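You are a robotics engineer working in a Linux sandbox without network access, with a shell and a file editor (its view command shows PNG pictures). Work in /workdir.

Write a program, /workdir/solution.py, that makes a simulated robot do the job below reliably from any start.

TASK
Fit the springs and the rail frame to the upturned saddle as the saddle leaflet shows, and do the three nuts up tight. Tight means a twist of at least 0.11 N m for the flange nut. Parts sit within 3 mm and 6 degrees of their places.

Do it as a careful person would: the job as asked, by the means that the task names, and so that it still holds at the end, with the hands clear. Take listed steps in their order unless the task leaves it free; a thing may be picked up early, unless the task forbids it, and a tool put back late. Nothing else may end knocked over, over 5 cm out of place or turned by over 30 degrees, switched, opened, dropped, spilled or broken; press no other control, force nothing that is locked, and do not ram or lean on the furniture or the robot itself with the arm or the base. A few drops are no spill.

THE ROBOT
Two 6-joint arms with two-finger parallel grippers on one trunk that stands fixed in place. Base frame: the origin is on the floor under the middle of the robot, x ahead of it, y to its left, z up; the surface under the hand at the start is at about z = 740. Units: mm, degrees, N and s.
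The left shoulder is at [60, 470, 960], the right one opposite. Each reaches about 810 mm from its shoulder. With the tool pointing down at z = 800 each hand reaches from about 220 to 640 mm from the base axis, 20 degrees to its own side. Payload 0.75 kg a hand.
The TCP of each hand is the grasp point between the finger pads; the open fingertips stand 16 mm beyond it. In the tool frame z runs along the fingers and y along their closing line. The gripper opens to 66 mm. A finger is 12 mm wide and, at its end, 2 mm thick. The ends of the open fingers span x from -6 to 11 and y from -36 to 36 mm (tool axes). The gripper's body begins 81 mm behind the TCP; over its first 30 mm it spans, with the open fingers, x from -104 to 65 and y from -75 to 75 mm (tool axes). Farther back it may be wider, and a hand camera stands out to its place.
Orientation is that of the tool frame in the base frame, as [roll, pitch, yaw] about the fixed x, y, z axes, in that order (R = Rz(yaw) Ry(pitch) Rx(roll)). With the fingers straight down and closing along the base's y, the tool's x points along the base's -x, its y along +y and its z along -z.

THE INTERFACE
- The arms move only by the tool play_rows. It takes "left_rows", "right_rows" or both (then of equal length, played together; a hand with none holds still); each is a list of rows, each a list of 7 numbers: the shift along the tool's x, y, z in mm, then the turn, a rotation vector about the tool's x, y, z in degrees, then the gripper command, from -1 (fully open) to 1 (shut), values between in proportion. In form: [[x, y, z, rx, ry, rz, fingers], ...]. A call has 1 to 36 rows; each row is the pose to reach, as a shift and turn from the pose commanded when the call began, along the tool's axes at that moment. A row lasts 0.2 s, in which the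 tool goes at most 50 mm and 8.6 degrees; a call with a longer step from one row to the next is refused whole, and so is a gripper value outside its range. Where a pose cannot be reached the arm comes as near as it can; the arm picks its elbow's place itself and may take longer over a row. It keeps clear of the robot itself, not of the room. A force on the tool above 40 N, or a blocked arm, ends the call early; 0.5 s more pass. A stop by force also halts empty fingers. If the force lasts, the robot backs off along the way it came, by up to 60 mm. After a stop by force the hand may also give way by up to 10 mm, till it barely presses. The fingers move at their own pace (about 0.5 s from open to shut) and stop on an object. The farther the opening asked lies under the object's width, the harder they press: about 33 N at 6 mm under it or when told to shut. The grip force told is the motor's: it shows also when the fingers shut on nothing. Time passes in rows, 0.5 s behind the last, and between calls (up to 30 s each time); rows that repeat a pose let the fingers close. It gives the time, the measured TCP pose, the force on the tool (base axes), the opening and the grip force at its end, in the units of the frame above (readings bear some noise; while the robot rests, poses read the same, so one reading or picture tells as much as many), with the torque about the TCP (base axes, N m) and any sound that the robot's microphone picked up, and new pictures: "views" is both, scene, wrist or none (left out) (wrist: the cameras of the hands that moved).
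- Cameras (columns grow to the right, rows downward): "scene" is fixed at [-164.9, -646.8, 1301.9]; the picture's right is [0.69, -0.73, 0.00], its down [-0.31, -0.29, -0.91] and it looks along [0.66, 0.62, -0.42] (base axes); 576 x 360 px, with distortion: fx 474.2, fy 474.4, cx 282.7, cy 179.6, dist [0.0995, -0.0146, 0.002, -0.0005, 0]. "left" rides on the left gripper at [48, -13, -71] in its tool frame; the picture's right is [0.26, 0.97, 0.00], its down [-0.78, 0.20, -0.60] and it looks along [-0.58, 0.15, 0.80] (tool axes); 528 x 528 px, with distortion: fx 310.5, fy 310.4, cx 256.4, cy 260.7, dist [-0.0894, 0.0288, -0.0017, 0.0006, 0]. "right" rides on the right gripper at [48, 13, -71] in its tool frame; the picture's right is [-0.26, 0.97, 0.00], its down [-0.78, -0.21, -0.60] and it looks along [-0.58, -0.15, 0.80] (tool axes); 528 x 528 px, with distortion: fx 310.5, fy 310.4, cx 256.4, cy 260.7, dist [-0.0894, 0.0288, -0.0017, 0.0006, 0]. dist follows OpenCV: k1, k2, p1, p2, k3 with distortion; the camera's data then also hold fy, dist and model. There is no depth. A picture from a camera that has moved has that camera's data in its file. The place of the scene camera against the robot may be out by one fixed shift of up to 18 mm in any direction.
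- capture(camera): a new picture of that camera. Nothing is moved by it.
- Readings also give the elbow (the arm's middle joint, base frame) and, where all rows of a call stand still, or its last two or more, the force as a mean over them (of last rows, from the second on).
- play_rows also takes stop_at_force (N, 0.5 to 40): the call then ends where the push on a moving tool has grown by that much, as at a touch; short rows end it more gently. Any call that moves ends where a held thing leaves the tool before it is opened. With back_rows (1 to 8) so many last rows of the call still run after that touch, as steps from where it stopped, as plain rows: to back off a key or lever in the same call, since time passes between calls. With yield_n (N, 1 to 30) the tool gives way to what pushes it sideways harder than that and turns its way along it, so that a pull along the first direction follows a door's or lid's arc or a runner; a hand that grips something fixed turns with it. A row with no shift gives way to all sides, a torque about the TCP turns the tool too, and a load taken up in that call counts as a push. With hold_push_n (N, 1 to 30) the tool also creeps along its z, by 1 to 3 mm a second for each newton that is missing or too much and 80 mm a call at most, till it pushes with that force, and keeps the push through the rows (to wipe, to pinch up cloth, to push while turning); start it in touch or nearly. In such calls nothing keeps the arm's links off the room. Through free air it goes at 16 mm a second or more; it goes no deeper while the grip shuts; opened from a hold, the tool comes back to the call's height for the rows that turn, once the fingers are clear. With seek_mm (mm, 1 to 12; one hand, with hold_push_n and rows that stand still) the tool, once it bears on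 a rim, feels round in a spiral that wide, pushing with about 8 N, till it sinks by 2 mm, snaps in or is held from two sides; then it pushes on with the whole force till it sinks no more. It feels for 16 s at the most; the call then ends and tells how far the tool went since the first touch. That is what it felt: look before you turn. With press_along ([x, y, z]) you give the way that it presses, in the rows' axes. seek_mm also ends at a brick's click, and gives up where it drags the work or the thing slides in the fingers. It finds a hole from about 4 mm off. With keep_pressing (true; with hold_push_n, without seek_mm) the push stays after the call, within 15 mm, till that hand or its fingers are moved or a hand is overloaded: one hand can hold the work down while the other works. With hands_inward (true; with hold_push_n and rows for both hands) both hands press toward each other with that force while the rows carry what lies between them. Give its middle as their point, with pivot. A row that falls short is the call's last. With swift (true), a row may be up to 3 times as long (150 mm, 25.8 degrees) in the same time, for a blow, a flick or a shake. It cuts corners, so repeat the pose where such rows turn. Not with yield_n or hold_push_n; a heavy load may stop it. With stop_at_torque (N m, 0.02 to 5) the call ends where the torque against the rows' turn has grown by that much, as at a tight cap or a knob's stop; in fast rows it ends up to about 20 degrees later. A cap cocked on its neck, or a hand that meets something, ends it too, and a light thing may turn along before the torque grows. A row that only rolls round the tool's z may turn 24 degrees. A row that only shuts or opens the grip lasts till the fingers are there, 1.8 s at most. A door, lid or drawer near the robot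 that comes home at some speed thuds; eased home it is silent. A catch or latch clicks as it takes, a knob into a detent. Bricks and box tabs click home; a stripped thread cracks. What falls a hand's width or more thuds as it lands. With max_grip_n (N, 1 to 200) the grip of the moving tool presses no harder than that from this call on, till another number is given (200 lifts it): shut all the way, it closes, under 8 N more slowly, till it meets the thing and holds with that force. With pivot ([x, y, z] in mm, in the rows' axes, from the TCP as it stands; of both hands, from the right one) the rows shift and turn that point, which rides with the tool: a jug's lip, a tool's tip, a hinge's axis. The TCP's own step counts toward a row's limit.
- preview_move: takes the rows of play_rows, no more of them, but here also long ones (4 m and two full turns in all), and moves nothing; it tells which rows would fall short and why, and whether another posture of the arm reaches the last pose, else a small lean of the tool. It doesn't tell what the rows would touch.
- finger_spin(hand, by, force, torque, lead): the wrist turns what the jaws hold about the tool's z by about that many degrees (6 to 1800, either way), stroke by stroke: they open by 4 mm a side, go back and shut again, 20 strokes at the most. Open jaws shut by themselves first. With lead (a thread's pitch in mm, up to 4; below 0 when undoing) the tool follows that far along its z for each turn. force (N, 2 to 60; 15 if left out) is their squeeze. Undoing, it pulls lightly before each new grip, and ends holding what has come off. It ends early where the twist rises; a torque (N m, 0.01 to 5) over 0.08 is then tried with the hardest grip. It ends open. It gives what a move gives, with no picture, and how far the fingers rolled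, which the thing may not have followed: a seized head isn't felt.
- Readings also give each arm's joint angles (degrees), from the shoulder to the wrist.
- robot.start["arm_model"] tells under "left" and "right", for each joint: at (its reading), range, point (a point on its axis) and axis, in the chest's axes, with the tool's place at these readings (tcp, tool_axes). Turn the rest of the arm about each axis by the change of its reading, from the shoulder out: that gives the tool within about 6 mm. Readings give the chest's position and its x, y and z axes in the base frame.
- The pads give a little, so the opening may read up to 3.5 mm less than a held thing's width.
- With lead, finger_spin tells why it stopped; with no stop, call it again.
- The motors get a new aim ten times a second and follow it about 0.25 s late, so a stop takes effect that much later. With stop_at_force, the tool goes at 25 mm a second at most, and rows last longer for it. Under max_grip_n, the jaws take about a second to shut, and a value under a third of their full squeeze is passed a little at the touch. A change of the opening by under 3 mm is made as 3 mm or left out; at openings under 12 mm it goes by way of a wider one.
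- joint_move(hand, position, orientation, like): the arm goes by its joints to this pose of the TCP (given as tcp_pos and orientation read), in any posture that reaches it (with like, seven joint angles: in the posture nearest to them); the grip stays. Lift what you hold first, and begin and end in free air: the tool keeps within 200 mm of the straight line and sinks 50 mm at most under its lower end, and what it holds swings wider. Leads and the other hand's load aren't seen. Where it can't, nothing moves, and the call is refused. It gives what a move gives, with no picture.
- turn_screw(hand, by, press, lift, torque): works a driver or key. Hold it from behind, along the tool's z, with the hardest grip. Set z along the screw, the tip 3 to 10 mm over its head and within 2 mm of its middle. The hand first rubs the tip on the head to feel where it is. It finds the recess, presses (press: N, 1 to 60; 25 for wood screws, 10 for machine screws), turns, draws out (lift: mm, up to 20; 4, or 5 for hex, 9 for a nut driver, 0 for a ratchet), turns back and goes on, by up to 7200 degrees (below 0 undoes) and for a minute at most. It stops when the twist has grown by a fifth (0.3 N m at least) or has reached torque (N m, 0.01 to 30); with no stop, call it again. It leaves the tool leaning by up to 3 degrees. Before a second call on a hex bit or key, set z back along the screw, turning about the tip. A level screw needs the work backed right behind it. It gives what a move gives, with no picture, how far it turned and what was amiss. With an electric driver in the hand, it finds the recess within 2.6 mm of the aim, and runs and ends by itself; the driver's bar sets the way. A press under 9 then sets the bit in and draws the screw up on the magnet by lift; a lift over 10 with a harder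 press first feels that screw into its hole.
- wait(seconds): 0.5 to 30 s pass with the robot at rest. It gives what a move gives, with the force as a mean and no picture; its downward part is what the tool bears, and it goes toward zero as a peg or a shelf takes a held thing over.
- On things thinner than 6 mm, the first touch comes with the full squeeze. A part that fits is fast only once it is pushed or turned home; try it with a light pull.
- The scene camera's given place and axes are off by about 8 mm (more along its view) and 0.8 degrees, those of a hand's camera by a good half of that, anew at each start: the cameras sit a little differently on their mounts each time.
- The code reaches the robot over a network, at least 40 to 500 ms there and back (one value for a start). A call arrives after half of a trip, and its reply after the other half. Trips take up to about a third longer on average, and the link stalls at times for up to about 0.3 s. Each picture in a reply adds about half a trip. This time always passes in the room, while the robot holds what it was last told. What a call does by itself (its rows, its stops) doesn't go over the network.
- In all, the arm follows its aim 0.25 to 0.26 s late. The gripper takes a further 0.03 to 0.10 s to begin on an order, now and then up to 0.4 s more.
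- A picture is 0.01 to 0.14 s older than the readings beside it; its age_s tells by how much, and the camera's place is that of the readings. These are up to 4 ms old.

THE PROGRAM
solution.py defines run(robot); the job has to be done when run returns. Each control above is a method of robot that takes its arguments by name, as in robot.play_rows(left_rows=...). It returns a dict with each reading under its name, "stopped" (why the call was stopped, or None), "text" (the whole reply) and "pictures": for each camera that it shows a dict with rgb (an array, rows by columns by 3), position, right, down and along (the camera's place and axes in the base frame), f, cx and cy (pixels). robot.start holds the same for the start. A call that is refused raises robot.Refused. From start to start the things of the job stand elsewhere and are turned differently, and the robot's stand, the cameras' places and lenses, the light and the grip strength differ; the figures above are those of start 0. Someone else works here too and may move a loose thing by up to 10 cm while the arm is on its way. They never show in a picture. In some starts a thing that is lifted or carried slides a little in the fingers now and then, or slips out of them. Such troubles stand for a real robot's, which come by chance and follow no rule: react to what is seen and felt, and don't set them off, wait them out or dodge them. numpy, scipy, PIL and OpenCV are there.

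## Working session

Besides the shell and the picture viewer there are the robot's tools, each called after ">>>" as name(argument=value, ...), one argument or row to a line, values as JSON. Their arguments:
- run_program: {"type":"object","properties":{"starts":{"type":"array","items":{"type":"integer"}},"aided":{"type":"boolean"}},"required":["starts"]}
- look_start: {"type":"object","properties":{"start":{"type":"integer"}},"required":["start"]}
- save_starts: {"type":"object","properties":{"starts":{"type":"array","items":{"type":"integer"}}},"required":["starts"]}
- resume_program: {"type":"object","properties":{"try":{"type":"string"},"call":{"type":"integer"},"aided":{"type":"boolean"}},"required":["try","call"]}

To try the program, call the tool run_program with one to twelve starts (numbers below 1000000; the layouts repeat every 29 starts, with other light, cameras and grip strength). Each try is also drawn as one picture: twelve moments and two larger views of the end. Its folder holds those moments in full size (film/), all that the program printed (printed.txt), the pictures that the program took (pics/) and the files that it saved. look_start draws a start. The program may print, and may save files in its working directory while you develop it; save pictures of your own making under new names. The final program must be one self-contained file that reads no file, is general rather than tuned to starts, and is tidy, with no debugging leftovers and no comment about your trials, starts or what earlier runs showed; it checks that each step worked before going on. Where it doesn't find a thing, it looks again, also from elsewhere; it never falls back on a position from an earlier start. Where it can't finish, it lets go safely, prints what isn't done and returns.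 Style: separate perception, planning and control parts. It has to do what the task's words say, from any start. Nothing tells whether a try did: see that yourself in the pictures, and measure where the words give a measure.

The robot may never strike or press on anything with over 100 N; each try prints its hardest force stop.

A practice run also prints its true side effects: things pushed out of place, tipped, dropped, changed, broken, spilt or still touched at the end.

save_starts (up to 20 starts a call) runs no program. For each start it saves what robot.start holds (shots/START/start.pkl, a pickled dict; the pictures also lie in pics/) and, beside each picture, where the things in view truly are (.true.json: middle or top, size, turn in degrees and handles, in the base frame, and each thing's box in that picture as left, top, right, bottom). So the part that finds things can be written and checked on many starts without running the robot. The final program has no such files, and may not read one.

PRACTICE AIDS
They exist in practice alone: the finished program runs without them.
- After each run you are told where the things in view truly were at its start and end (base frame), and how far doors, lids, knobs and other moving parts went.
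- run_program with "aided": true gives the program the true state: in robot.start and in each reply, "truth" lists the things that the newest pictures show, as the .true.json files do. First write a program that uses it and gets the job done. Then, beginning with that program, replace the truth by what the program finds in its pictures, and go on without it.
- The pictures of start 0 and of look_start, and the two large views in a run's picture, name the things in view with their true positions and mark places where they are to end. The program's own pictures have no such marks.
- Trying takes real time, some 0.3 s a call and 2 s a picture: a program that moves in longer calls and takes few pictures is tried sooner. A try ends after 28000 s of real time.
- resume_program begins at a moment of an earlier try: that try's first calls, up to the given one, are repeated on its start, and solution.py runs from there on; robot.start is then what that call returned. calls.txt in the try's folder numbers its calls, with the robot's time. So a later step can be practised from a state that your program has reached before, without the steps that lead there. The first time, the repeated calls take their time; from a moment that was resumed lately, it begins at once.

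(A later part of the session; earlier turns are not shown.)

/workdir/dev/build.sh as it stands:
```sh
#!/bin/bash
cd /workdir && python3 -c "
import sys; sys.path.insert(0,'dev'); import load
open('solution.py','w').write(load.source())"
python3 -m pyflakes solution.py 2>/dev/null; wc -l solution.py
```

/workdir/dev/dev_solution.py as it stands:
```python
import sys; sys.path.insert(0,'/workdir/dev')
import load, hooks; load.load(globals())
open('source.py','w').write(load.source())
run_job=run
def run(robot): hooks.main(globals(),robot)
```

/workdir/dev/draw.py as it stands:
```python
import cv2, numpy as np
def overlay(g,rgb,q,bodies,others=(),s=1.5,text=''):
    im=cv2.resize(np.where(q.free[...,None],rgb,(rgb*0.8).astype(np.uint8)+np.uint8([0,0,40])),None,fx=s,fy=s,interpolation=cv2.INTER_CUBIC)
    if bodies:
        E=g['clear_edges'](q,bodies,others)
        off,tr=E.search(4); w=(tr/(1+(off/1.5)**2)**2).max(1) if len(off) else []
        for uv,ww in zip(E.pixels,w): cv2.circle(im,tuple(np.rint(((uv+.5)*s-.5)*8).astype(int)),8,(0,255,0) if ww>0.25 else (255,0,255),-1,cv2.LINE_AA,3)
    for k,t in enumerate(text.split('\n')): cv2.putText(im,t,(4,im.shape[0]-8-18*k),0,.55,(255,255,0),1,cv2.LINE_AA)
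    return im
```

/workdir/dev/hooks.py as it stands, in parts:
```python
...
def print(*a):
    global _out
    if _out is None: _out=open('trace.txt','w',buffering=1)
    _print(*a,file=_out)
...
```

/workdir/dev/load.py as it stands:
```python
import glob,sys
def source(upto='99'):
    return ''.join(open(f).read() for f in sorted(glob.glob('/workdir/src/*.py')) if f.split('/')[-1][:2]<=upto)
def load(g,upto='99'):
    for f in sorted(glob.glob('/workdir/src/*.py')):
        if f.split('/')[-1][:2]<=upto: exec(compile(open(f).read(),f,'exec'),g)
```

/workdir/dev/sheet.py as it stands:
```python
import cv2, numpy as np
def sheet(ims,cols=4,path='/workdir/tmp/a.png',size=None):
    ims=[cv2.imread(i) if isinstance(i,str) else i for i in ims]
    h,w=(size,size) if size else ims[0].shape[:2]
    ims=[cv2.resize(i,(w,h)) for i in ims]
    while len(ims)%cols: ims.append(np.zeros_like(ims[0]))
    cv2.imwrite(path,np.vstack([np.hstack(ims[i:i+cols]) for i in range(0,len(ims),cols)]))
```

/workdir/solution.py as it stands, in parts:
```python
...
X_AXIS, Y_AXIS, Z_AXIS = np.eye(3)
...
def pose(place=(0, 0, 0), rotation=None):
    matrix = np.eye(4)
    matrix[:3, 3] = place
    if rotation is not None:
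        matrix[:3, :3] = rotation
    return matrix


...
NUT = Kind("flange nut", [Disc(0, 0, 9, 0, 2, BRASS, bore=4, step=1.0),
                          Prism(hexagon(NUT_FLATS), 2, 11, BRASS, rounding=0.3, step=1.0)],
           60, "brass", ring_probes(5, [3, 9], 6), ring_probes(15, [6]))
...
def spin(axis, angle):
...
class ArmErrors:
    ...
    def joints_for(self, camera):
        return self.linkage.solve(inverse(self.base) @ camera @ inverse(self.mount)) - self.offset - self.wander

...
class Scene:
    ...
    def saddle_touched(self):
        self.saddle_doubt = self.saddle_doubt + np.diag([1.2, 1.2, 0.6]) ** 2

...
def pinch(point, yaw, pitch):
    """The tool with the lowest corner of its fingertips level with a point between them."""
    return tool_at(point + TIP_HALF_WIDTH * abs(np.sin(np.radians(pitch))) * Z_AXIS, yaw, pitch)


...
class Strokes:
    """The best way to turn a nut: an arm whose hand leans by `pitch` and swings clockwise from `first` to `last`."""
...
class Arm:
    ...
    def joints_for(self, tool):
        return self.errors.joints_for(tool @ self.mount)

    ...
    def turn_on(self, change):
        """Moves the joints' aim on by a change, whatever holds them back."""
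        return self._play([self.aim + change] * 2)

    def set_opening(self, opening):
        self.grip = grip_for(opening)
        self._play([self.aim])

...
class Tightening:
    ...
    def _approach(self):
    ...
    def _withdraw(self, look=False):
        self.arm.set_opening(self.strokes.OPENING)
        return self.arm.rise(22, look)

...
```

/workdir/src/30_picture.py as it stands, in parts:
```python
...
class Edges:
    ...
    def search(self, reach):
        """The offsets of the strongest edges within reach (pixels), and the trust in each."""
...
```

```bash
cd /workdir && awk '/STEP tighten 2/,0' runs/051_start291/trace.txt | grep -v "see#\|fit(" | cut -c1-200 | grep -B3 -A18 "TIGHTEN\|STROKES" | grep -v "STROKE whole True" | head -120; cat > dev/t_tight2.py <<'EOF'
from off import *
import re
rows=[]
for d in sorted(glob.glob('/workdir/runs/0*/trace.txt')):
    if int(d.split('/')[-2][:3])<22: continue
    tr=open(d).read()
    for s in tr.split('STROKES ')[1:]:
        side,pitch=s.split()[0],int(s.split()[2]); nut=re.search(r'nut \[(\S+) (\S+)',s).groups()
        for b in s.split('TIGHTEN')[1:]:
            if 'TIGHT ' not in b: continue
            ok=b.split('TIGHT ')[1][:4]; b=b.split('TIGHT ')[0]
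            gf=re.search(r'set_opening 0 .* gf ([\d.]+)',b)
            R=re.findall(r'turn_on c(\d+).* tw (-?[\d.]+) op ([\d.]+) yaw (-?[\d.]+)',b)
            if not R or not gf: continue
            tw=np.array([float(r[1]) for r in R]); op=np.array([float(r[2]) for r in R])
            rows.append((float(gf.group(1)),d.split('/')[-2],side[0],pitch,nut[0],ok,tw,op))
rows.sort(key=lambda r:r[0]); print(len(rows),np.percentile([r[0] for r in rows],[0,5,25,50,75,100]))
for gf,n,side,pitch,x,ok,tw,op in rows:
    if op.max()-op.min()>0.35 or gf<24: print('%.1f'%gf,n,side,'p',pitch,x,ok,'tw',' '.join('%02d'%round(t*100) for t in tw),'| op',' '.join('%d'%round((o-13)*10) for o in op))
EOF
cd dev; python3 t_tight2.py
```

```text
STEP tighten 2 c388 t1024 rt1939
STROKES right pitch 3 113..-7 cost 3.3 nut [-60.0 76.0 104.9]
  r c389 t1028 rt1942 tip [-80.5 85.5 135.1] err [1.1 -0.4 2.0 0.2 -0.1 -0.1] q [52 -27 27 5 89 -46] F [-5 -7 -1] tw 0.00 op 26.7
  r c390 t1031 rt1944 tip [-81.5 84.9 120.5] err [0.2 -1.1 0.3 -0.1 -0.0 0.2] q [52 -27 30 4 87 -46] F [-7 -9 -4] tw 0.01 op 26.7
  r c391 t1033 rt1945 tip [-83.3 85.1 109.1] err [-0.7 1.3 -0.1 0.1 0.1 0.2] q [52 -27 32 5 85 -52] F [-3 -5 -3] tw -0.03 op 26.7
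  r c392 t1038 rt1959 tip [-80.9 83.6 110.1] err [1.5 -0.2 1.4 0.2 -0.2 0.0] q [53 -27 32 -0 85 59] F [2 2 -1] tw 0.01 op 13.3
  r c393 t1041 rt1963 tip [-83.0 84.8 109.2] err [-0.6 1.0 0.4 0.0 -0.2 -0.0] q [52 -27 32 5 85 -62] F [6 7 1] tw -0.01 op 27.3
  r c394 t1045 rt1976 tip [-81.3 83.3 108.7] err [1.2 -0.5 0.4 0.1 -0.1 -0.1] q [53 -27 32 -0 85 59] F [10 13 2] tw 0.04 op 13.3
  r c395 t1049 rt1981 tip [-82.9 83.9 108.6] err [-0.3 0.1 0.2 -0.2 -0.1 -0.2] q [52 -27 31 5 86 -62] F [2 2 -0] tw 0.01 op 27.3
  r c396 t1053 rt1994 tip [-82.6 82.4 107.5] err [0.5 -0.8 -0.3 -0.0 0.3 -0.0] q [53 -27 32 -0 85 59] F [-8 -10 -1] tw 0.01 op 13.3
  r c397 t1057 rt1999 tip [-83.5 82.9 109.0] err [-0.3 -0.3 1.1 -0.1 0.3 -0.1] q [52 -27 32 5 86 -62] F [-10 -12 -2] tw -0.04 op 27.3
  r c398 t1062 rt2012 tip [-82.4 83.4 108.5] err [0.8 0.2 1.0 0.2 -0.1 0.3] q [53 -27 33 -0 85 59] F [9 11 4] tw 0.04 op 13.3
  r c399 t1066 rt2017 tip [-83.4 83.4 106.4] err [-0.2 0.2 -1.2 -0.1 -0.2 0.2] q [52 -27 33 5 85 -63] F [7 10 1] tw -0.01 op 27.3
  r c400 t1070 rt2030 tip [-84.0 82.4 106.2] err [-0.4 -0.7 -0.7 0.1 -0.0 0.2] q [53 -28 34 -0 84 59] F [6 7 -0] tw 0.01 op 13.3
  r c401 t1074 rt2035 tip [-83.5 81.8 106.5] err [0.3 -1.2 -0.5 -0.2 0.3 -0.2] q [52 -27 33 5 85 -63] F [2 3 -0] tw -0.00 op 27.3
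--
  r c434 t1203 rt2343 tip [-88.4 80.2 124.9] err [-0.7 -0.6 -0.5 -0.2 0.1 -0.0] q [52 -29 33 5 87 -65] F [6 8 0] tw -0.02 op 27.4
  r c435 t1205 rt2344 tip [-88.2 79.9 113.4] err [-0.5 -0.9 0.9 -0.1 -0.0 -0.2] q [52 -29 35 5 85 -65] F [-5 -7 -2] tw -0.01 op 27.4
  r c436 t1208 rt2346 tip [-87.1 80.9 101.2] err [0.6 -0.1 -0.3 -0.1 -0.0 -0.0] q [52 -28 35 5 83 -65] F [-8 -10 -2] tw 0.04 op 27.4
  TIGHTEN
  set_opening 0 c437 t1209 rt2348 -> 13.3 gf 21.0
  turn_on c438 t1210 rt2352 tw 0.11 op 13.4 yaw 113.6 F [-3 -4 -0]
  turn_on c439 t1211 rt2355 tw 0.11 op 13.4 yaw 110.8 F [-2 -3 0]
  turn_on c440 t1212 rt2359 tw 0.15 op 13.4 yaw 107.9 F [11 14 6]
  turn_on c441 t1213 rt2363 tw 0.16 op 13.4 yaw 105.1 F [8 12 2]
  turn_on c442 t1214 rt2367 tw 0.14 op 13.4 yaw 101.9 F [11 12 2]
  turn_on c443 t1215 rt2371 tw 0.13 op 13.4 yaw 99.1 F [13 15 4]
  turn_on c444 t1216 rt2376 tw 0.17 op 13.4 yaw 96.0 F [7 9 1]
  turn_on c445 t1217 rt2380 tw 0.18 op 13.4 yaw 92.9 F [7 8 -1]
  turn_on c446 t1218 rt2384 tw 0.17 op 13.4 yaw 90.1 F [4 4 1]
  turn_on c447 t1219 rt2389 tw 0.21 op 13.4 yaw 87.3 F [4 3 0]
  turn_on c448 t1220 rt2393 tw 0.18 op 13.4 yaw 84.3 F [6 7 0]
  turn_on c449 t1222 rt2398 tw 0.20 op 13.4 yaw 81.4 F [8 8 1]
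  turn_on c450 t1222 rt2403 tw 0.25 op 13.4 yaw 78.5 F [6 6 -0]
  turn_on c451 t1224 rt2407 tw 0.27 op 13.5 yaw 75.2 F [3 4 0]
  TIGHT True
  set_opening 27.0 c452 t1225 rt2412 -> 27.6 gf 0.1
  r c453 t1227 rt2413 tip [-87.2 81.3 122.0] err [-0.0 -0.4 -0.8 -0.0 -0.0 -0.0] q [53 -30 35 3 84 -23] F [-3 -5 -2] tw -0.01 op 27.6
  ON SADDLE flange nut [-0.3 -0.4 1.4 -1.0 1.7 4.3]
SAY c453 t1227 rt2413 The flange nut on the near stud is tight: the twist reads 0.27 N m.
STEP tighten 1 c453 t1227 rt2413
STROKES right pitch 0 156..-84 cost 1.8 nut [0.0 -94.1 74.7]
  r c454 t1232 rt2416 tip [-28.0 -87.6 102.8] err [-1.8 0.9 0.4 -0.2 0.1 -0.0] q [36 -46 68 2 70 -116] F [-5 -3 -2] tw 0.02 op 27.6
  r c455 t1234 rt2418 tip [-25.2 -88.0 89.8] err [1.0 0.7 0.1 0.1 -0.2 0.2] q [36 -45 68 2 68 -116] F [10 7 0] tw -0.02 op 27.6
  r c456 t1237 rt2419 tip [-27.9 -89.6 79.3] err [-1.1 -0.7 0.6 -0.1 0.2 0.1] q [36 -44 70 3 67 -125] F [0 0 -2] tw -0.03 op 27.6
  r c457 t1242 rt2438 tip [-25.5 -89.5 78.3] err [1.3 -0.5 0.4 -0.1 -0.1 0.4] q [35 -44 69 2 66 118] F [7 4 1] tw 0.00 op 13.3
  r c458 t1247 rt2444 tip [-26.6 -87.7 76.5] err [0.1 1.1 -1.3 0.2 -0.1 -0.1] q [36 -44 69 3 66 -121] F [10 7 -1] tw 0.02 op 27.3
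  r c459 t1252 rt2460 tip [-25.8 -89.4 75.8] err [0.9 -0.2 -1.5 -0.2 0.0 0.4] q [35 -44 69 2 66 118] F [7 5 -1] tw 0.06 op 13.3
  r c460 t1257 rt2466 tip [-26.4 -88.3 77.5] err [0.3 0.6 0.4 0.1 -0.1 -0.0] q [36 -44 69 3 66 -121] F [5 4 -1] tw 0.04 op 27.3
  r c461 t1263 rt2486 tip [-26.2 -89.1 76.6] err [0.6 -0.3 0.1 0.0 -0.3 0.4] q [35 -44 70 2 66 118] F [-3 -2 0] tw 0.04 op 13.3
  r c462 t1268 rt2494 tip [-26.2 -88.7 76.6] err [0.5 -0.2 0.3 -0.0 -0.2 -0.0] q [36 -44 69 2 66 -121] F [1 1 -1] tw -0.02 op 27.3
  r c463 t1273 rt2511 tip [-26.2 -88.7 75.4] err [0.7 0.4 -0.3 -0.0 -0.2 0.5] q [35 -44 70 2 66 118] F [-2 -1 -0] tw 0.07 op 13.3
  r c464 t1278 rt2516 tip [-26.3 -87.9 75.9] err [0.7 1.1 0.4 -0.0 -0.2 -0.0] q [36 -44 69 2 66 -121] F [3 2 -1] tw -0.00 op 27.3
  r c465 t1284 rt2536 tip [-26.3 -88.9 75.3] err [0.6 -0.1 0.5 0.1 -0.2 0.4] q [35 -44 70 2 66 118] F [-7 -4 0] tw 0.09 op 13.3
  r c466 t1289 rt2543 tip [-26.3 -88.0 74.4] err [0.6 0.6 -0.2 0.2 -0.1 -0.0] q [36 -44 69 3 66 -121] F [10 7 -1] tw -0.04 op 27.3
--
  r c481 t1353 rt2721 tip [-28.6 -89.6 93.6] err [-1.4 -0.9 -1.6 -0.1 0.0 0.3] q [36 -46 69 2 68 -116] F [-1 -0 -1] tw -0.00 op 27.4
  r c482 t1355 rt2722 tip [-26.6 -89.0 83.0] err [0.6 -0.2 0.8 -0.2 -0.1 0.2] q [36 -44 69 2 67 -116] F [-0 0 -1] tw 0.01 op 27.4
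  r c483 t1357 rt2724 tip [-26.1 -88.3 72.0] err [0.9 0.3 0.8 0.1 -0.2 -0.3] q [36 -43 70 2 65 -122] F [4 2 -0] tw 0.01 op 27.4
  TIGHTEN
  set_opening 0 c484 t1358 rt2727 -> 13.5 gf 20.8
  turn_on c485 t1360 rt2731 tw 0.09 op 13.4 yaw 154.4 F [-3 -3 -0]
  turn_on c486 t1360 rt2736 tw 0.16 op 13.4 yaw 152.0 F [2 -0 -1]
  turn_on c487 t1362 rt2741 tw 0.20 op 13.4 yaw 149.4 F [-3 -2 -1]
  turn_on c488 t1363 rt2746 tw 0.22 op 13.5 yaw 146.5 F [-6 -4 0]
  turn_on c489 t1364 rt2751 tw 0.20 op 13.7 yaw 143.6 F [-1 -0 0]
  turn_on c490 t1365 rt2756 tw 0.25 op 13.8 yaw 140.7 F [-1 -1 0]
  turn_on c491 t1366 rt2760 tw 0.20 op 14.2 yaw 137.3 F [-2 -2 0]
  TIGHT True
  set_opening 27.0 c492 t1367 rt2763 -> 27.2 gf 0.1
  r c493 t1369 rt2765 tip [-28.9 -89.4 93.5] err [-0.8 -0.0 -0.7 -0.1 0.3 -0.0] q [36 -45 68 2 69 -101] F [-1 -0 -3] tw -0.01 op 27.2
  ON SADDLE flange nut [0.6 -0.8 3.3 -0.6 -0.6 12.6]
SAY c493 t1369 rt2765 The flange nut on the nose stud is tight: the twist reads 0.25 N m.
JOB stand_clear c493 t1369 rt2765
JOB recover c493 t1369 rt2765
  r c494 t1372 rt2766 tip [-29.1 -89.8 133.9] err [-0.2 -0.3 -1.1 -0.1 0.2 -0.1] q [36 -48 65 2 75 -101] F [1 -0 -2] tw -0.02 op 27.2
  r c495 t1378 rt2770 tip [-189.2 -285.2 241.7] err [-1.0 0.1 -1.3 0.0 0.3 -0.1] q [20 -97 108 2 81 19] F [2 -0 0] tw 0.01 op 27.2
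SAY c495 t1378 rt2770 The saddle is assembled and its three nuts are tight.
204 [20.1  21.12 22.9  28.35 32.9  33.8 ]
20.1 027_start153 l p 12 60.0 True tw 27 18 | op 4 9
20.2 027_start153 l p 12 60.0 Fals tw 13 13 14 10 15 08 15 10 16 12 16 13 18 14 24 19 19 18 19 | op 4 4 4 4 4 4 4 4 4 4 4 4 4 4 4 4 6 6 7
20.3 027_start153 l p 0 -60.0 True tw 16 19 22 23 18 23 | op 4 4 4 4 7 9
20.3 027_start153 r p 0 0.0 True tw 23 23 21 | op 4 6 9
20.7 051_start291 r p 27 60.0 Fals tw 17 15 15 10 09 | op 7 9 12 14 17
20.8 033_start227 l p 0 -60.0 True tw 12 18 16 15 17 13 20 20 16 24 26 | op 5 5 5 5 5 5 5 5 5 5 5
20.8 051_start291 r p 27 60.0 Fals tw 12 13 13 12 13 15 09 | op 4 5 7 8 10 13 16
20.8 051_start291 r p 27 60.0 True tw 14 15 14 09 09 05 | op 4 7 9 10 14 16
20.8 051_start291 r p 0 0.0 True tw 09 16 20 22 20 25 20 | op 4 4 4 5 7 8 12
21.0 051_start291 r p 3 -60.0 True tw 11 11 15 16 14 13 17 18 17 21 18 20 25 27 | op 4 4 4 4 4 4 4 4 4 4 4 4 4 5
21.1 033_start227 r p 0 0.0 True tw 00 -2 06 12 23 24 30 | op 8 5 5 2 2 5 5
21.2 033_start227 l p 12 60.0 True tw 18 19 21 19 23 19 19 | op 5 5 5 5 5 8 10
21.2 051_start291 r p 27 60.0 Fals tw 14 13 17 10 14 12 | op 4 7 8 10 14 16
21.3 038_start260 r p 30 60.0 Fals tw 08 18 13 16 18 16 09 13 | op 3 3 6 10 10 13 13 17
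21.3 039_start260 r p 30 60.0 Fals tw 19 20 15 16 18 06 09 | op 6 6 6 10 13 13 17
21.5 029_start196 r p 0 0.0 True tw 22 24 20 24 20 | op 4 4 6 8 11
21.5 038_start260 r p 30 60.0 True tw 17 13 09 17 17 15 | op 6 6 10 13 13 17
21.6 023_start85 r p 0 0.0 True tw 09 18 18 28 23 | op 3 3 4 4 4
21.6 029_start181 l p 24 60.0 Fals tw 05 12 26 15 15 12 17 | op 3 3 7 7 10 14 14
21.6 029_start181 r p 6 0.0 True tw 16 23 22 21 17 | op 3 3 7 7 10
21.8 038_start260 r p 30 60.0 Fals tw 04 12 07 13 10 16 10 16 12 11 06 -3 | op 3 3 3 6 10 10 13 13 13 13 13 -130
21.9 027_start165 r p 0 0.0 True tw 05 13 18 24 18 17 23 | op 3 3 3 3 7 11 14
21.9 029_start196 r p 30 60.0 Fals tw 08 28 12 13 11 10 11 08 10 08 02 00 | op 3 4 6 9 13 15 16 20 20 21 21 21
21.9 029_start196 r p 3 -60.0 True tw 23 23 26 25 | op 4 4 4 4
21.9 038_start260 r p 30 60.0 Fals tw 17 10 08 07 03 06 11 09 09 12 14 14 09 12 03 09 11 | op 3 3 3 3 3 3 3 3 3 3 3 3 3 6 6 10 13
21.9 039_start260 r p 30 60.0 Fals tw 17 13 12 10 | op 10 13 13 17
22.0 023_start85 r p 0 -60.0 True tw 10 12 15 28 15 18 21 19 19 19 16 24 17 17 28 23 | op 3 3 3 3 3 4 4 4 4 4 4 4 4 4 4 4
22.0 027_start165 r p 27 60.0 True tw 06 10 16 21 | op 3 7 7 11
22.0 029_start181 l p 24 60.0 Fals tw 15 19 18 11 09 07 07 06 03 | op 14 18 18 18 21 21 21 21 21
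22.0 029_start196 r p 30 60.0 Fals tw 12 18 13 19 13 09 07 13 05 09 09 02 -2 | op 3 4 8 9 11 13 15 16 18 21 21 21 21
22.0 037_start260 r p 27 60.0 Fals tw 22 14 14 17 15 14 15 | op 3 6 6 10 13 13 17
22.0 038_start260 r p 30 60.0 Fals tw 14 13 17 10 06 08 | op 6 6 10 13 13 17
22.0 039_start260 r p 30 60.0 Fals tw 14 17 12 12 | op 10 13 13 17
22.1 027_start165 r p 27 60.0 Fals tw 15 14 13 12 08 08 06 02 05 | op 3 7 7 11 14 14 18 22 22
22.1 027_start165 r p 27 60.0 Fals tw 22 11 07 04 09 06 04 | op 3 7 11 14 14 18 22
22.1 027_start165 r p 27 60.0 Fals tw 15 14 18 11 10 12 05 01 06 | op 7 11 11 14 18 18 22 22 22
22.1 027_start165 r p 3 -60.0 True tw 14 18 27 20 24 | op 3 3 3 7 11
22.1 029_start181 l p 24 60.0 True tw 12 20 30 12 | op 3 7 7 10
22.2 029_start196 r p 30 60.0 Fals tw 11 18 14 16 11 05 10 09 04 06 03 | op 3 4 8 9 11 15 16 20 20 21 21
22.2 037_start260 r p 27 60.0 True tw 19 21 13 15 14 09 | op 3 6 10 10 13 17
22.2 038_start260 r p 30 60.0 Fals tw 11 09 13 15 10 12 09 | op 3 6 10 10 13 13 17
22.2 039_start260 r p 30 60.0 Fals tw 12 12 09 | op 13 13 17
22.3 023_start85 r p 3 60.0 True tw 14 19 19 17 20 24 18 20 24 20 22 21 22 24 28 | op 3 4 4 4 4 4 4 4 4 4 4 4 4 4 7
22.3 037_start260 r p 27 60.0 Fals tw 20 16 16 18 16 20 11 15 16 15 13 | op 3 3 3 3 3 3 6 10 13 13 17
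22.3 039_start260 r p 30 60.0 Fals tw 14 09 15 12 07 | op 6 10 13 13 17
22.4 029_start181 l p 0 -60.0 True tw 19 21 21 26 28 | op 3 3 3 3 7
22.4 037_start260 r p 27 60.0 Fals tw 17 17 16 15 09 16 09 | op 3 3 6 10 13 13 17
22.5 029_start181 l p 24 60.0 Fals tw 11 20 22 13 19 09 10 06 06 07 03 | op 3 3 7 10 10 14 18 18 21 21 21
22.5 029_start196 r p 30 60.0 True tw 14 17 21 | op 3 4 8
22.9 023_start81 r p 15 60.0 True tw 19 17 19 22 22 22 22 20 21 22 23 13 17 15 16 14 18 18 | op 2 2 2 6 6 6 6 6 6 6 6 10 10 14 14 18 18 22
22.9 023_start81 r p 0 -60.0 True tw 17 23 23 23 27 | op 2 6 6 6 6
22.9 023_start86 r p 27 60.0 True tw 09 15 13 17 15 18 18 28 | op 2 5 5 5 5 5 8 10
22.9 023_start86 r p 0 -60.0 True tw 10 16 22 19 18 23 21 17 22 24 23 21 20 20 30 32 | op 2 2 2 2 2 2 5 5 5 5 5 5 5 5 5 5
23.0 029_start191 r p 0 0.0 True tw 26 30 | op 4 4
23.1 023_start81 r p 0 0.0 True tw 09 24 28 | op 2 6 6
23.1 023_start86 r p 0 0.0 True tw 11 12 16 22 23 25 | op 2 2 5 5 5 8
23.2 023_start81 r p 15 60.0 Fals tw 12 11 10 10 10 10 17 10 15 12 15 13 | op 2 2 2 2 2 2 6 6 6 6 6 6
23.2 029_start191 l p 9 60.0 True tw 25 24 22 24 | op 4 6 6 10
23.5 029_start191 l p 0 -60.0 True tw 13 20 28 18 24 26 25 | op 2 2 4 4 4 4 4
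23.7 022_start54 r p 27 0.0 True tw 27 25 | op 4 4
23.7 029_start186 r p 0 0.0 True tw 14 16 22 25 26 | op 3 3 3 3 6
23.8 022_start54 r p 0 -60.0 True tw 18 17 21 25 24 25 21 27 28 | op 3 3 4 4 4 4 4 4 4
23.9 029_start186 l p 15 60.0 True tw 14 22 22 19 23 | op 3 3 3 6 10
24.1 022_start54 r p 15 60.0 True tw 10 16 27 15 15 17 17 19 | op 3 4 4 5 6 9 11 13
24.8 023_start65 l p 24 60.0 True tw -13 01 10 14 20 18 | op 3 1 3 4 8 11
25.0 022_start39 l p 12 60.0 True tw 05 16 24 15 | op 2 2 5 8
25.1 023_start65 l p 24 60.0 Fals tw 16 14 10 08 06 05 04 | op 14 16 17 19 20 20 20
25.2 023_start65 l p 24 60.0 Fals tw 15 15 12 09 04 00 04 | op 11 14 16 17 19 20 20
25.3 022_start39 l p 12 60.0 Fals tw 10 09 03 01 -1 01 -1 | op 21 21 21 21 21 19 16
25.3 023_start65 l p 24 60.0 Fals tw 18 16 14 15 09 09 09 05 05 02 | op 8 11 12 16 17 19 20 20 20 20
25.4 023_start65 r p 9 0.0 True tw 08 13 14 21 22 24 22 | op 3 3 3 4 4 4 8
25.9 022_start3 l p 0 -60.0 True tw 26 32 | op 2 6
26.1 022_start3 r p 0 0.0 True tw 15 24 23 28 | op 2 2 6 6
26.3 022_start3 l p 0 60.0 True tw 18 24 23 23 22 23 31 | op 2 2 2 2 2 6 6
27.0 023_start62 r p 27 60.0 True tw 22 24 23 24 | op 3 3 7 10
27.4 033_start221 r p 0 0.0 True tw 25 24 24 24 | op 6 6 9 13
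27.5 022_start60 r p 24 0.0 Fals tw 20 19 26 08 12 05 | op 0 0 3 3 6 -130
28.0 022_start60 r p 24 0.0 Fals tw 07 13 22 16 19 13 14 11 17 | op 3 3 6 6 13 13 16 16 19
28.1 023_start70 l p 15 60.0 True tw 18 22 23 22 21 | op 3 3 6 6 10
29.5 033_start239 l p 24 60.0 True tw 11 20 31 | op 2 2 6
31.8 029_start176 r p 27 60.0 True tw 15 21 14 18 20 19 25 18 14 22 22 24 20 22 17 | op 3 3 3 3 3 3 3 3 3 3 3 3 7 7 10
32.7 033_start225 r p 30 60.0 True tw 17 13 15 18 18 14 20 25 19 23 24 20 22 22 | op 2 2 2 2 2 2 2 2 2 2 4 6 6 11
33.1 022_start51 r p 24 0.0 True tw 17 21 20 21 23 29 | op 1 2 2 3 3 5
33.1 022_start63 l p 15 60.0 True tw 16 21 26 23 29 | op 0 3 3 3 5
33.1 023_start64 r p 30 60.0 True tw 17 21 25 21 18 | op 3 3 3 4 8
33.1 033_start231 r p 27 60.0 True tw 18 17 23 27 26 | op 3 3 3 3 7
33.2 022_start51 r p 30 60.0 True tw 13 21 21 20 15 25 24 25 25 27 | op 1 2 2 2 2 2 2 3 3 6
33.5 033_start231 r p 0 -60.0 True tw 16 13 19 17 20 24 24 25 26 | op -1 -1 -1 3 3 3 3 3 3
```

```bash
cd /workdir && ls runs/051_start291/ | head -30; cat dev/load.py; echo /workdir/runs/051_start291/ck_388.pkl > tmp/resume.txt; cat > tmp/resume.py <<'EOF'
def experiment(job):
    import hooks
    nut=max([p for p in job.scene.fitted if p.kind is NUT],key=lambda p:p.place[0,3])
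    strokes=Strokes(job.scene,job.arms,nut); arm=strokes.arm
    class T(Tightening):
        ahead=0.; depth=4.
        def _tool(self,yaw,height=0.):
            return pinch(self.nut.pose[:3,3]+self.aside+self.ahead*spin(2,yaw)[:,0]+(self.depth+height)*Z_AXIS,yaw,self.strokes.pitch)
    t=T(strokes,nut)
    def truth():
        return [(x['centre'],x.get('yaw')) for x in hooks.LAST.get('truth',[]) if x['name']=='flange nut' and x['centre'][0]>490]
    plan=[(0,4,27),(0,4,27),(-1.5,4,27),(1.5,4,27),(3,4,27),(4.5,4,27),(0,3,27),(1.5,3,27),(3,3,27),(4.5,3,27),(6,3,27),
          (0,4,21),(2,3,21),(3,3,33),(0,4,27),(1.5,4,27),(3,4,27),(4.5,4,27),(3,3,27),(1.5,3,27)]
    for ahead,depth,pitch in plan:
        t.ahead,t.depth,strokes.pitch=ahead,depth,pitch
        try:
            t._approach(); before=truth()
            arm.set_opening(0); t.scene.saddle_touched()
            off=spin(2,-t.yaw)@(arm.tip-nut.pose[:3,3]-t.aside); tw=[];op=[];vz=[]
            while len(tw)<12 and abs(arm.opening-13)<1.3:
                arm.turn_on(arm.joints_for(t._tool(t.yaw-3))-arm.joints_for(t._tool(t.yaw))); t.yaw-=3
                tw.append(arm.twist); op.append(arm.opening); vz.append(arm.reply[arm.side+'_torque'][2])
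            off2=spin(2,-t.yaw)@(arm.tip-nut.pose[:3,3]-t.aside)
            hooks._print('ahead',ahead,'depth',depth,'pitch',pitch,'yaw %.0f'%t.yaw,'off',hooks.f(off),hooks.f(off2),'before',before,'tw',' '.join('%02d'%round(x*100) for x in tw),'| op',' '.join('%d'%round((o-13)*10) for o in op),'| vz',' '.join('%02d'%round(x*100) for x in vz))
            t._withdraw()
        except Setback as e:
            hooks._print('setback',ahead,depth,pitch,e); t._withdraw()
    t._approach(); hooks._print(truth()); t._withdraw()
    job.slack_nuts=[]
experiment(job)
EOF
cp dev/dev_solution.py solution.py
```

```text
calls.txt
ck_0.pkl
ck_103.pkl
ck_115.pkl
ck_133.pkl
ck_147.pkl
ck_161.pkl
ck_188.pkl
ck_199.pkl
ck_211.pkl
ck_33.pkl
ck_388.pkl
ck_453.pkl
ck_50.pkl
ck_69.pkl
ck_89.pkl
film
film.png
log.pkl
pics
printed.txt
solution.py
source.py
trace.txt
import glob,sys
def source(upto='99'):
    return ''.join(open(f).read() for f in sorted(glob.glob('/workdir/src/*.py')) if f.split('/')[-1][:2]<=upto)
def load(g,upto='99'):
    for f in sorted(glob.glob('/workdir/src/*.py')):
        if f.split('/')[-1][:2]<=upto: exec(compile(open(f).read(),f,'exec'),g)
```

>>> resume_program(
  try="051_start291",
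  call=388,
  aided=true,
)

```text
start 291: the program ran to its end; ended at 1370 s after 210 calls; force stops 0; side effects: none; picture: runs/052_start291/film.png
truly, at the start (base frame, mm): spring cup middle [385.0, 100.0, 761.0], turned -90.0 degrees; spring cup middle [385.0, 240.0, 757.0], turned -90.0 degrees; large coil spring middle [307.0, -73.0, 770.0], turned -26.0 degrees; spring cup middle [460.0, 100.0, 761.0], turned -90.0 degrees; spring cup middle [460.0, 240.0, 757.0], turned -90.0 degrees; large coil spring middle [499.0, 168.0, 779.0], turned 99.0 degrees; small nose spring middle [308.0, 179.0, 760.0], turned 61.0 degrees; rail frame middle [365.0, -362.0, 763.0], turned -75.0 degrees; cross brace middle [550.0, 195.0, 760.0], turned -90.0 degrees; flange nut middle [555.0, -267.0, 762.0], turned -90.0 degrees; flange nut middle [555.0, -329.0, 762.0], turned -90.0 degrees; flange nut middle [555.0, -391.0, 762.0], turned -90.0 degrees; saddle top middle [455.0, -85.0, 805.0], turned -90.0 degrees; saddle board middle [480.0, -90.0, 764.0], turned -90.0 degrees
truly, at the end (base frame, mm): spring cup middle [518.0, -12.0, 776.0], turned -116.0 degrees; spring cup middle [398.0, -8.0, 833.0], turned -62.0 degrees; large coil spring middle [518.0, -12.0, 805.0], turned -46.0 degrees; spring cup middle [398.0, -8.0, 776.0], turned -32.0 degrees; spring cup middle [518.0, -12.0, 833.0], turned -47.0 degrees; large coil spring middle [399.0, -8.0, 805.0], turned 67.0 degrees; small nose spring middle [452.0, -180.0, 792.0], turned -14.0 degrees; rail frame middle [455.0, -95.0, 837.0], turned -92.0 degrees; cross brace middle [458.0, -9.0, 844.0], turned -2.0 degrees; flange nut middle [453.0, -180.0, 829.0], turned -92.0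 degrees; saddle board middle [481.0, -90.0, 764.0], turned -90.0 degrees; saddle top middle [456.0, -85.0, 805.0], turned -92.0 degrees
 | vz 20 19 16 14 17
ahead 3 depth 4 pitch 27 yaw 33 off [3.4 0.5 4.3] [1.3 0.9 6.4] before [([518.0, -11.0, 851.0], -133.0)] tw 15 12 12 11 | op 5 7 10 14 | vz 22 15 15 15
ahead 4.5 depth 4 pitch 27 yaw 32 off [4.2 0.1 6.6] [3.2 0.1 9.6] before [([518.0, -10.0, 851.0], -134.0)] tw 14 15 11 11 | op 5 7 10 13 | vz 22 22 16 21
ahead 0 depth 3 pitch 27 yaw 28 off [0.2 0.0 5.2] [-2.2 -0.3 7.5] before [([518.0, -11.0, 851.0], -136.0)] tw 16 14 15 14 11 | op 4 7 9 12 16 | vz 20 21 22 22 21
ahead 1.5 depth 3 pitch 27 yaw 27 off [1.5 0.7 6.2] [-0.1 0.2 7.1] before [([518.0, -11.0, 851.0], -137.0)] tw 21 25 17 14 05 | op 4 7 9 12 16 | vz 24 26 24 19 15
ahead 3 depth 3 pitch 27 yaw 26 off [4.3 0.1 6.6] [3.5 -0.1 9.5] before [([518.0, -11.0, 851.0], -138.0)] tw 20 13 17 15 10 | op 4 7 9 12 16 | vz 24 19 26 27 20
ahead 4.5 depth 3 pitch 27 yaw 22 off [5.6 0.6 7.5] [4.6 -0.1 10.5] before [([518.0, -11.0, 851.0], -139.0)] tw 05 13 11 12 13 12 | op 3 4 7 8 12 14 | vz 13 21 22 25 24 22
ahead 6 depth 3 pitch 27 yaw 24 off [6.2 0.7 6.6] [4.7 0.2 8.7] before [([518.0, -11.0, 851.0], -140.0)] tw 09 15 14 13 11 | op 3 4 8 10 13 | vz 14 22 17 23 22
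ahead 0 depth 4 pitch 21 yaw 29 off [1.4 0.1 7.7] [1.0 -0.4 12.7] before [([518.0, -11.0, 851.0], -141.0)] tw 17 15 01 | op 4 7 -58 | vz 19 20 07
ahead 2 depth 3 pitch 21 yaw 23 off [1.7 -0.1 5.9] [0.7 0.0 6.9] before [([518.0, -12.0, 851.0], -141.0)] tw 20 15 14 10 15 | op 4 7 9 12 14 | vz 22 16 22 18 21
ahead 3 depth 3 pitch 33 yaw 22 off [4.1 0.8 7.4] [1.3 0.2 8.9] before [([518.0, -12.0, 851.0], -142.0)] tw 10 13 10 04 09 | op 5 7 10 12 16 | vz 20 23 23 17 21
ahead 0 depth 4 pitch 27 yaw 21 off [-0.1 0.4 5.2] [-2.4 -0.1 6.8] before [([518.0, -12.0, 851.0], -142.0)] tw 14 12 13 12 11 | op 4 7 9 12 16 | vz 21 21 22 20 22
ahead 1.5 depth 4 pitch 27 yaw 21 off [1.0 0.4 7.5] [0.0 -0.5 7.4] before [([518.0, -12.0, 851.0], -143.0)] tw 18 15 13 14 | op 7 9 12 16 | vz 25 16 23 23
ahead 3 depth 4 pitch 27 yaw 25 off [3.5 0.1 6.8] [2.6 0.3 8.0] before [([518.0, -12.0, 851.0], -144.0)] tw 09 | op 13 | vz 10
ahead 4.5 depth 4 pitch 27 yaw 83 off [5.1 0.6 5.7] [5.1 0.6 5.7] before [([518.0, -12.0, 851.0], -144.0)] tw  | op  | vz 
ahead 3 depth 3 pitch 27 yaw 24 off [2.5 -0.3 4.5] [1.6 -0.8 5.4] before [([518.0, -12.0, 851.0], -144.0)] tw 19 15 | op 9 13 | vz 25 24
ahead 1.5 depth 3 pitch 27 yaw 85 off [1.6 0.5 5.0] [1.6 0.5 5.0] before [([518.0, -12.0, 851.0], -145.0)] tw  | op  | vz 
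[([518.0, -12.0, 851.0], -145.0)]
undone []
real time 2430
```

```bash
cd /workdir && dev/build.sh; head -8 runs/052_start291/printed.txt | cut -c1-260; grep "fit(_sight)\|set_opening 0 \|see#" runs/052_start291/trace.txt | cut -c1-170 | head -70; echo; grep "fit(_sight)" runs/051_start291/trace.txt | cut -c1-150 | sed -n 1,45p
```

```text
2681 solution.py
ahead 0 depth 4 pitch 27 yaw 39 off [0.9 0.2 6.2] [0.4 -0.1 6.3] before [([518.0, -11.0, 851.0], -128.0)] tw 10 | op 14 | vz 12
ahead 0 depth 4 pitch 27 yaw 34 off [-0.3 -0.0 6.9] [-1.0 -0.0 8.0] before [([518.0, -11.0, 851.0], -128.0)] tw 20 17 08 11 10 | op 4 7 10 12 16 | vz 24 20 14 16 14
ahead -1.5 depth 4 pitch 27 yaw 33 off [-1.8 0.1 7.5] [0.3 -0.0 16.8] before [([518.0, -11.0, 851.0], -131.0)] tw 09 11 08 -2 03 | op 3 7 7 -3 -130 | vz 15 19 16 07 01
ahead 1.5 depth 4 pitch 27 yaw 32 off [0.3 -0.3 6.4] [-0.6 -0.4 7.6] before [([518.0, -10.0, 851.0], -132.0)] tw 16 14 09 13 09 | op 4 7 8 10 14 | vz 20 19 16 14 17
ahead 3 depth 4 pitch 27 yaw 33 off [3.4 0.5 4.3] [1.3 0.9 6.4] before [([518.0, -11.0, 851.0], -133.0)] tw 15 12 12 11 | op 5 7 10 14 | vz 22 15 15 15
ahead 4.5 depth 4 pitch 27 yaw 32 off [4.2 0.1 6.6] [3.2 0.1 9.6] before [([518.0, -10.0, 851.0], -134.0)] tw 14 15 11 11 | op 5 7 10 13 | vz 22 22 16 21
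ahead 0 depth 3 pitch 27 yaw 28 off [0.2 0.0 5.2] [-2.2 -0.3 7.5] before [([518.0, -11.0, 851.0], -136.0)] tw 16 14 15 14 11 | op 4 7 9 12 16 | vz 20 21 22 22 21
ahead 1.5 depth 3 pitch 27 yaw 27 off [1.5 0.7 6.2] [-0.1 0.2 7.1] before [([518.0, -11.0, 851.0], -137.0)] tw 21 25 17 14 05 | op 4 7 9 12 16 | vz 24 26 24 19 15
  see#390 right share 0.51 n 303 d [0.0 -0.1 0.3 -0.0 -0.0 -0.1] |u| 0.8 sd [0.25 0.25 0.29] saddle [-0.6 3.0 -2.8]
  set_opening 0 c392 t1031 rt1830 -> 14.2 gf 20.7
  see#397 right share 0.52 n 301 d [-0.1 0.1 -0.5 0.0 0.0 0.0] |u| 0.8 sd [0.29 0.30 0.29] saddle [-1.2 3.2 -3.1]
  set_opening 0 c399 t1043 rt1850 -> 13.4 gf 20.8
  see#408 right share 0.56 n 298 d [-0.0 -0.1 -0.2 -0.0 0.0 0.0] |u| 0.3 sd [0.33 0.33 0.26] saddle [-1.2 3.2 -3.2]
  set_opening 0 c410 t1060 rt1886 -> 13.3 gf 20.8
  see#420 right share 0.54 n 284 d [0.0 0.0 -0.3 0.0 -0.0 0.0] |u| 0.4 sd [0.33 0.35 0.26] saddle [-1.2 3.3 -3.1]
  set_opening 0 c422 t1079 rt1920 -> 13.3 gf 21.2
  see#431 right share 0.55 n 295 d [-0.1 0.2 -0.3 0.0 -0.0 0.0] |u| 0.6 sd [0.31 0.31 0.30] saddle [-1.4 3.3 -3.3]
  set_opening 0 c433 t1096 rt1956 -> 13.4 gf 20.4
  see#441 right share 0.54 n 289 d [-0.3 0.5 -0.0 0.1 0.0 -0.0] |u| 0.6 sd [0.31 0.32 0.27] saddle [-1.4 3.6 -3.2]
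  set_opening 0 c443 t1112 rt1986 -> 13.3 gf 20.9
  see#451 right share 0.53 n 286 d [0.2 0.3 -0.6 0.0 -0.1 0.0] |u| 0.8 sd [0.31 0.32 0.27] saddle [-1.5 3.5 -3.4]
  set_opening 0 c453 t1128 rt2017 -> 13.3 gf 20.7
  see#462 right share 0.53 n 291 d [-0.2 0.5 -0.4 0.1 -0.0 0.0] |u| 0.7 sd [0.32 0.31 0.27] saddle [-1.4 3.0 -3.3]
  set_opening 0 c465 t1146 rt2053 -> 13.3 gf 21.0
  see#474 right share 0.51 n 288 d [-0.0 0.2 -0.2 0.0 -0.0 -0.0] |u| 0.5 sd [0.30 0.33 0.28] saddle [-1.5 3.2 -3.3]
  set_opening 0 c477 t1165 rt2088 -> 13.3 gf 21.1
  see#486 right share 0.51 n 280 d [0.0 0.5 -0.6 0.1 -0.1 0.0] |u| 0.9 sd [0.30 0.33 0.28] saddle [-1.5 3.1 -3.2]
  set_opening 0 c488 t1182 rt2122 -> 13.3 gf 21.1
  see#498 right share 0.50 n 277 d [-0.1 0.5 -0.0 0.0 -0.1 0.0] |u| 0.6 sd [0.31 0.34 0.33] saddle [-1.2 2.8 -3.0]
  set_opening 0 c500 t1201 rt2158 -> 13.3 gf 20.9
  see#509 right share 0.50 n 346 d [0.2 0.6 -0.3 0.1 -0.1 0.0] |u| 0.8 sd [0.30 0.31 0.19] saddle [-1.3 2.6 -2.9]
  set_opening 0 c513 t1221 rt2193 -> 13.3 gf 21.2
  see#520 right share 0.50 n 350 d [0.0 0.4 -0.2 0.1 -0.1 0.1] |u| 0.7 sd [0.30 0.32 0.21] saddle [-1.5 2.6 -3.1]
  set_opening 0 c522 t1236 rt2218 -> 13.3 gf 20.8
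  see#531 right share 0.52 n 267 d [-0.1 0.5 -0.5 0.0 -0.0 0.0] |u| 0.8 sd [0.33 0.31 0.31] saddle [-1.3 2.3 -3.0]
  set_opening 0 c533 t1253 rt2251 -> 13.3 gf 20.8
  see#542 right share 0.51 n 302 d [-0.3 0.3 0.3 0.1 0.0 -0.1] |u| 0.8 sd [0.31 0.33 0.35] saddle [-0.9 2.1 -2.7]
  set_opening 0 c544 t1270 rt2284 -> 13.3 gf 20.3
  see#553 right share 0.51 n 295 d [-0.4 -0.1 0.8 0.0 0.1 -0.1] |u| 1.1 sd [0.30 0.32 0.35] saddle [-0.6 1.5 -2.5]
  set_opening 0 c555 t1288 rt2320 -> 13.5 gf 21.0
  see#563 right share 0.53 n 294 d [-0.4 0.1 0.6 0.0 0.0 -0.1] |u| 0.9 sd [0.30 0.32 0.33] saddle [-0.5 1.0 -2.4]
  set_opening 0 c566 t1305 rt2353 -> 14.0 gf 21.2
  see#571 right share 0.54 n 290 d [-0.5 -0.1 0.6 -0.0 0.1 -0.1] |u| 1.0 sd [0.30 0.31 0.32] saddle [-0.2 0.8 -2.2]
  set_opening 0 c573 t1319 rt2373 -> 14.6 gf 21.6
  see#577 right share 0.54 n 390 d [-0.2 0.0 0.0 -0.1 -0.1 0.1] |u| 1.7 sd [0.29 0.30 0.24] saddle [0.3 0.1 -1.3]
  set_opening 0 c579 t1331 rt2386 -> 13.8 gf 21.2
  see#585 right share 0.52 n 305 d [-0.5 -0.3 0.7 0.0 0.2 -0.1] |u| 1.7 sd [0.31 0.32 0.30] saddle [0.2 0.8 -2.1]
  set_opening 0 c587 t1346 rt2411 -> 14.3 gf 21.5
  see#591 right share 0.54 n 394 d [-0.5 0.2 -0.3 -0.1 -0.0 0.2] |u| 1.5 sd [0.29 0.27 0.26] saddle [0.2 0.1 -1.4]
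```

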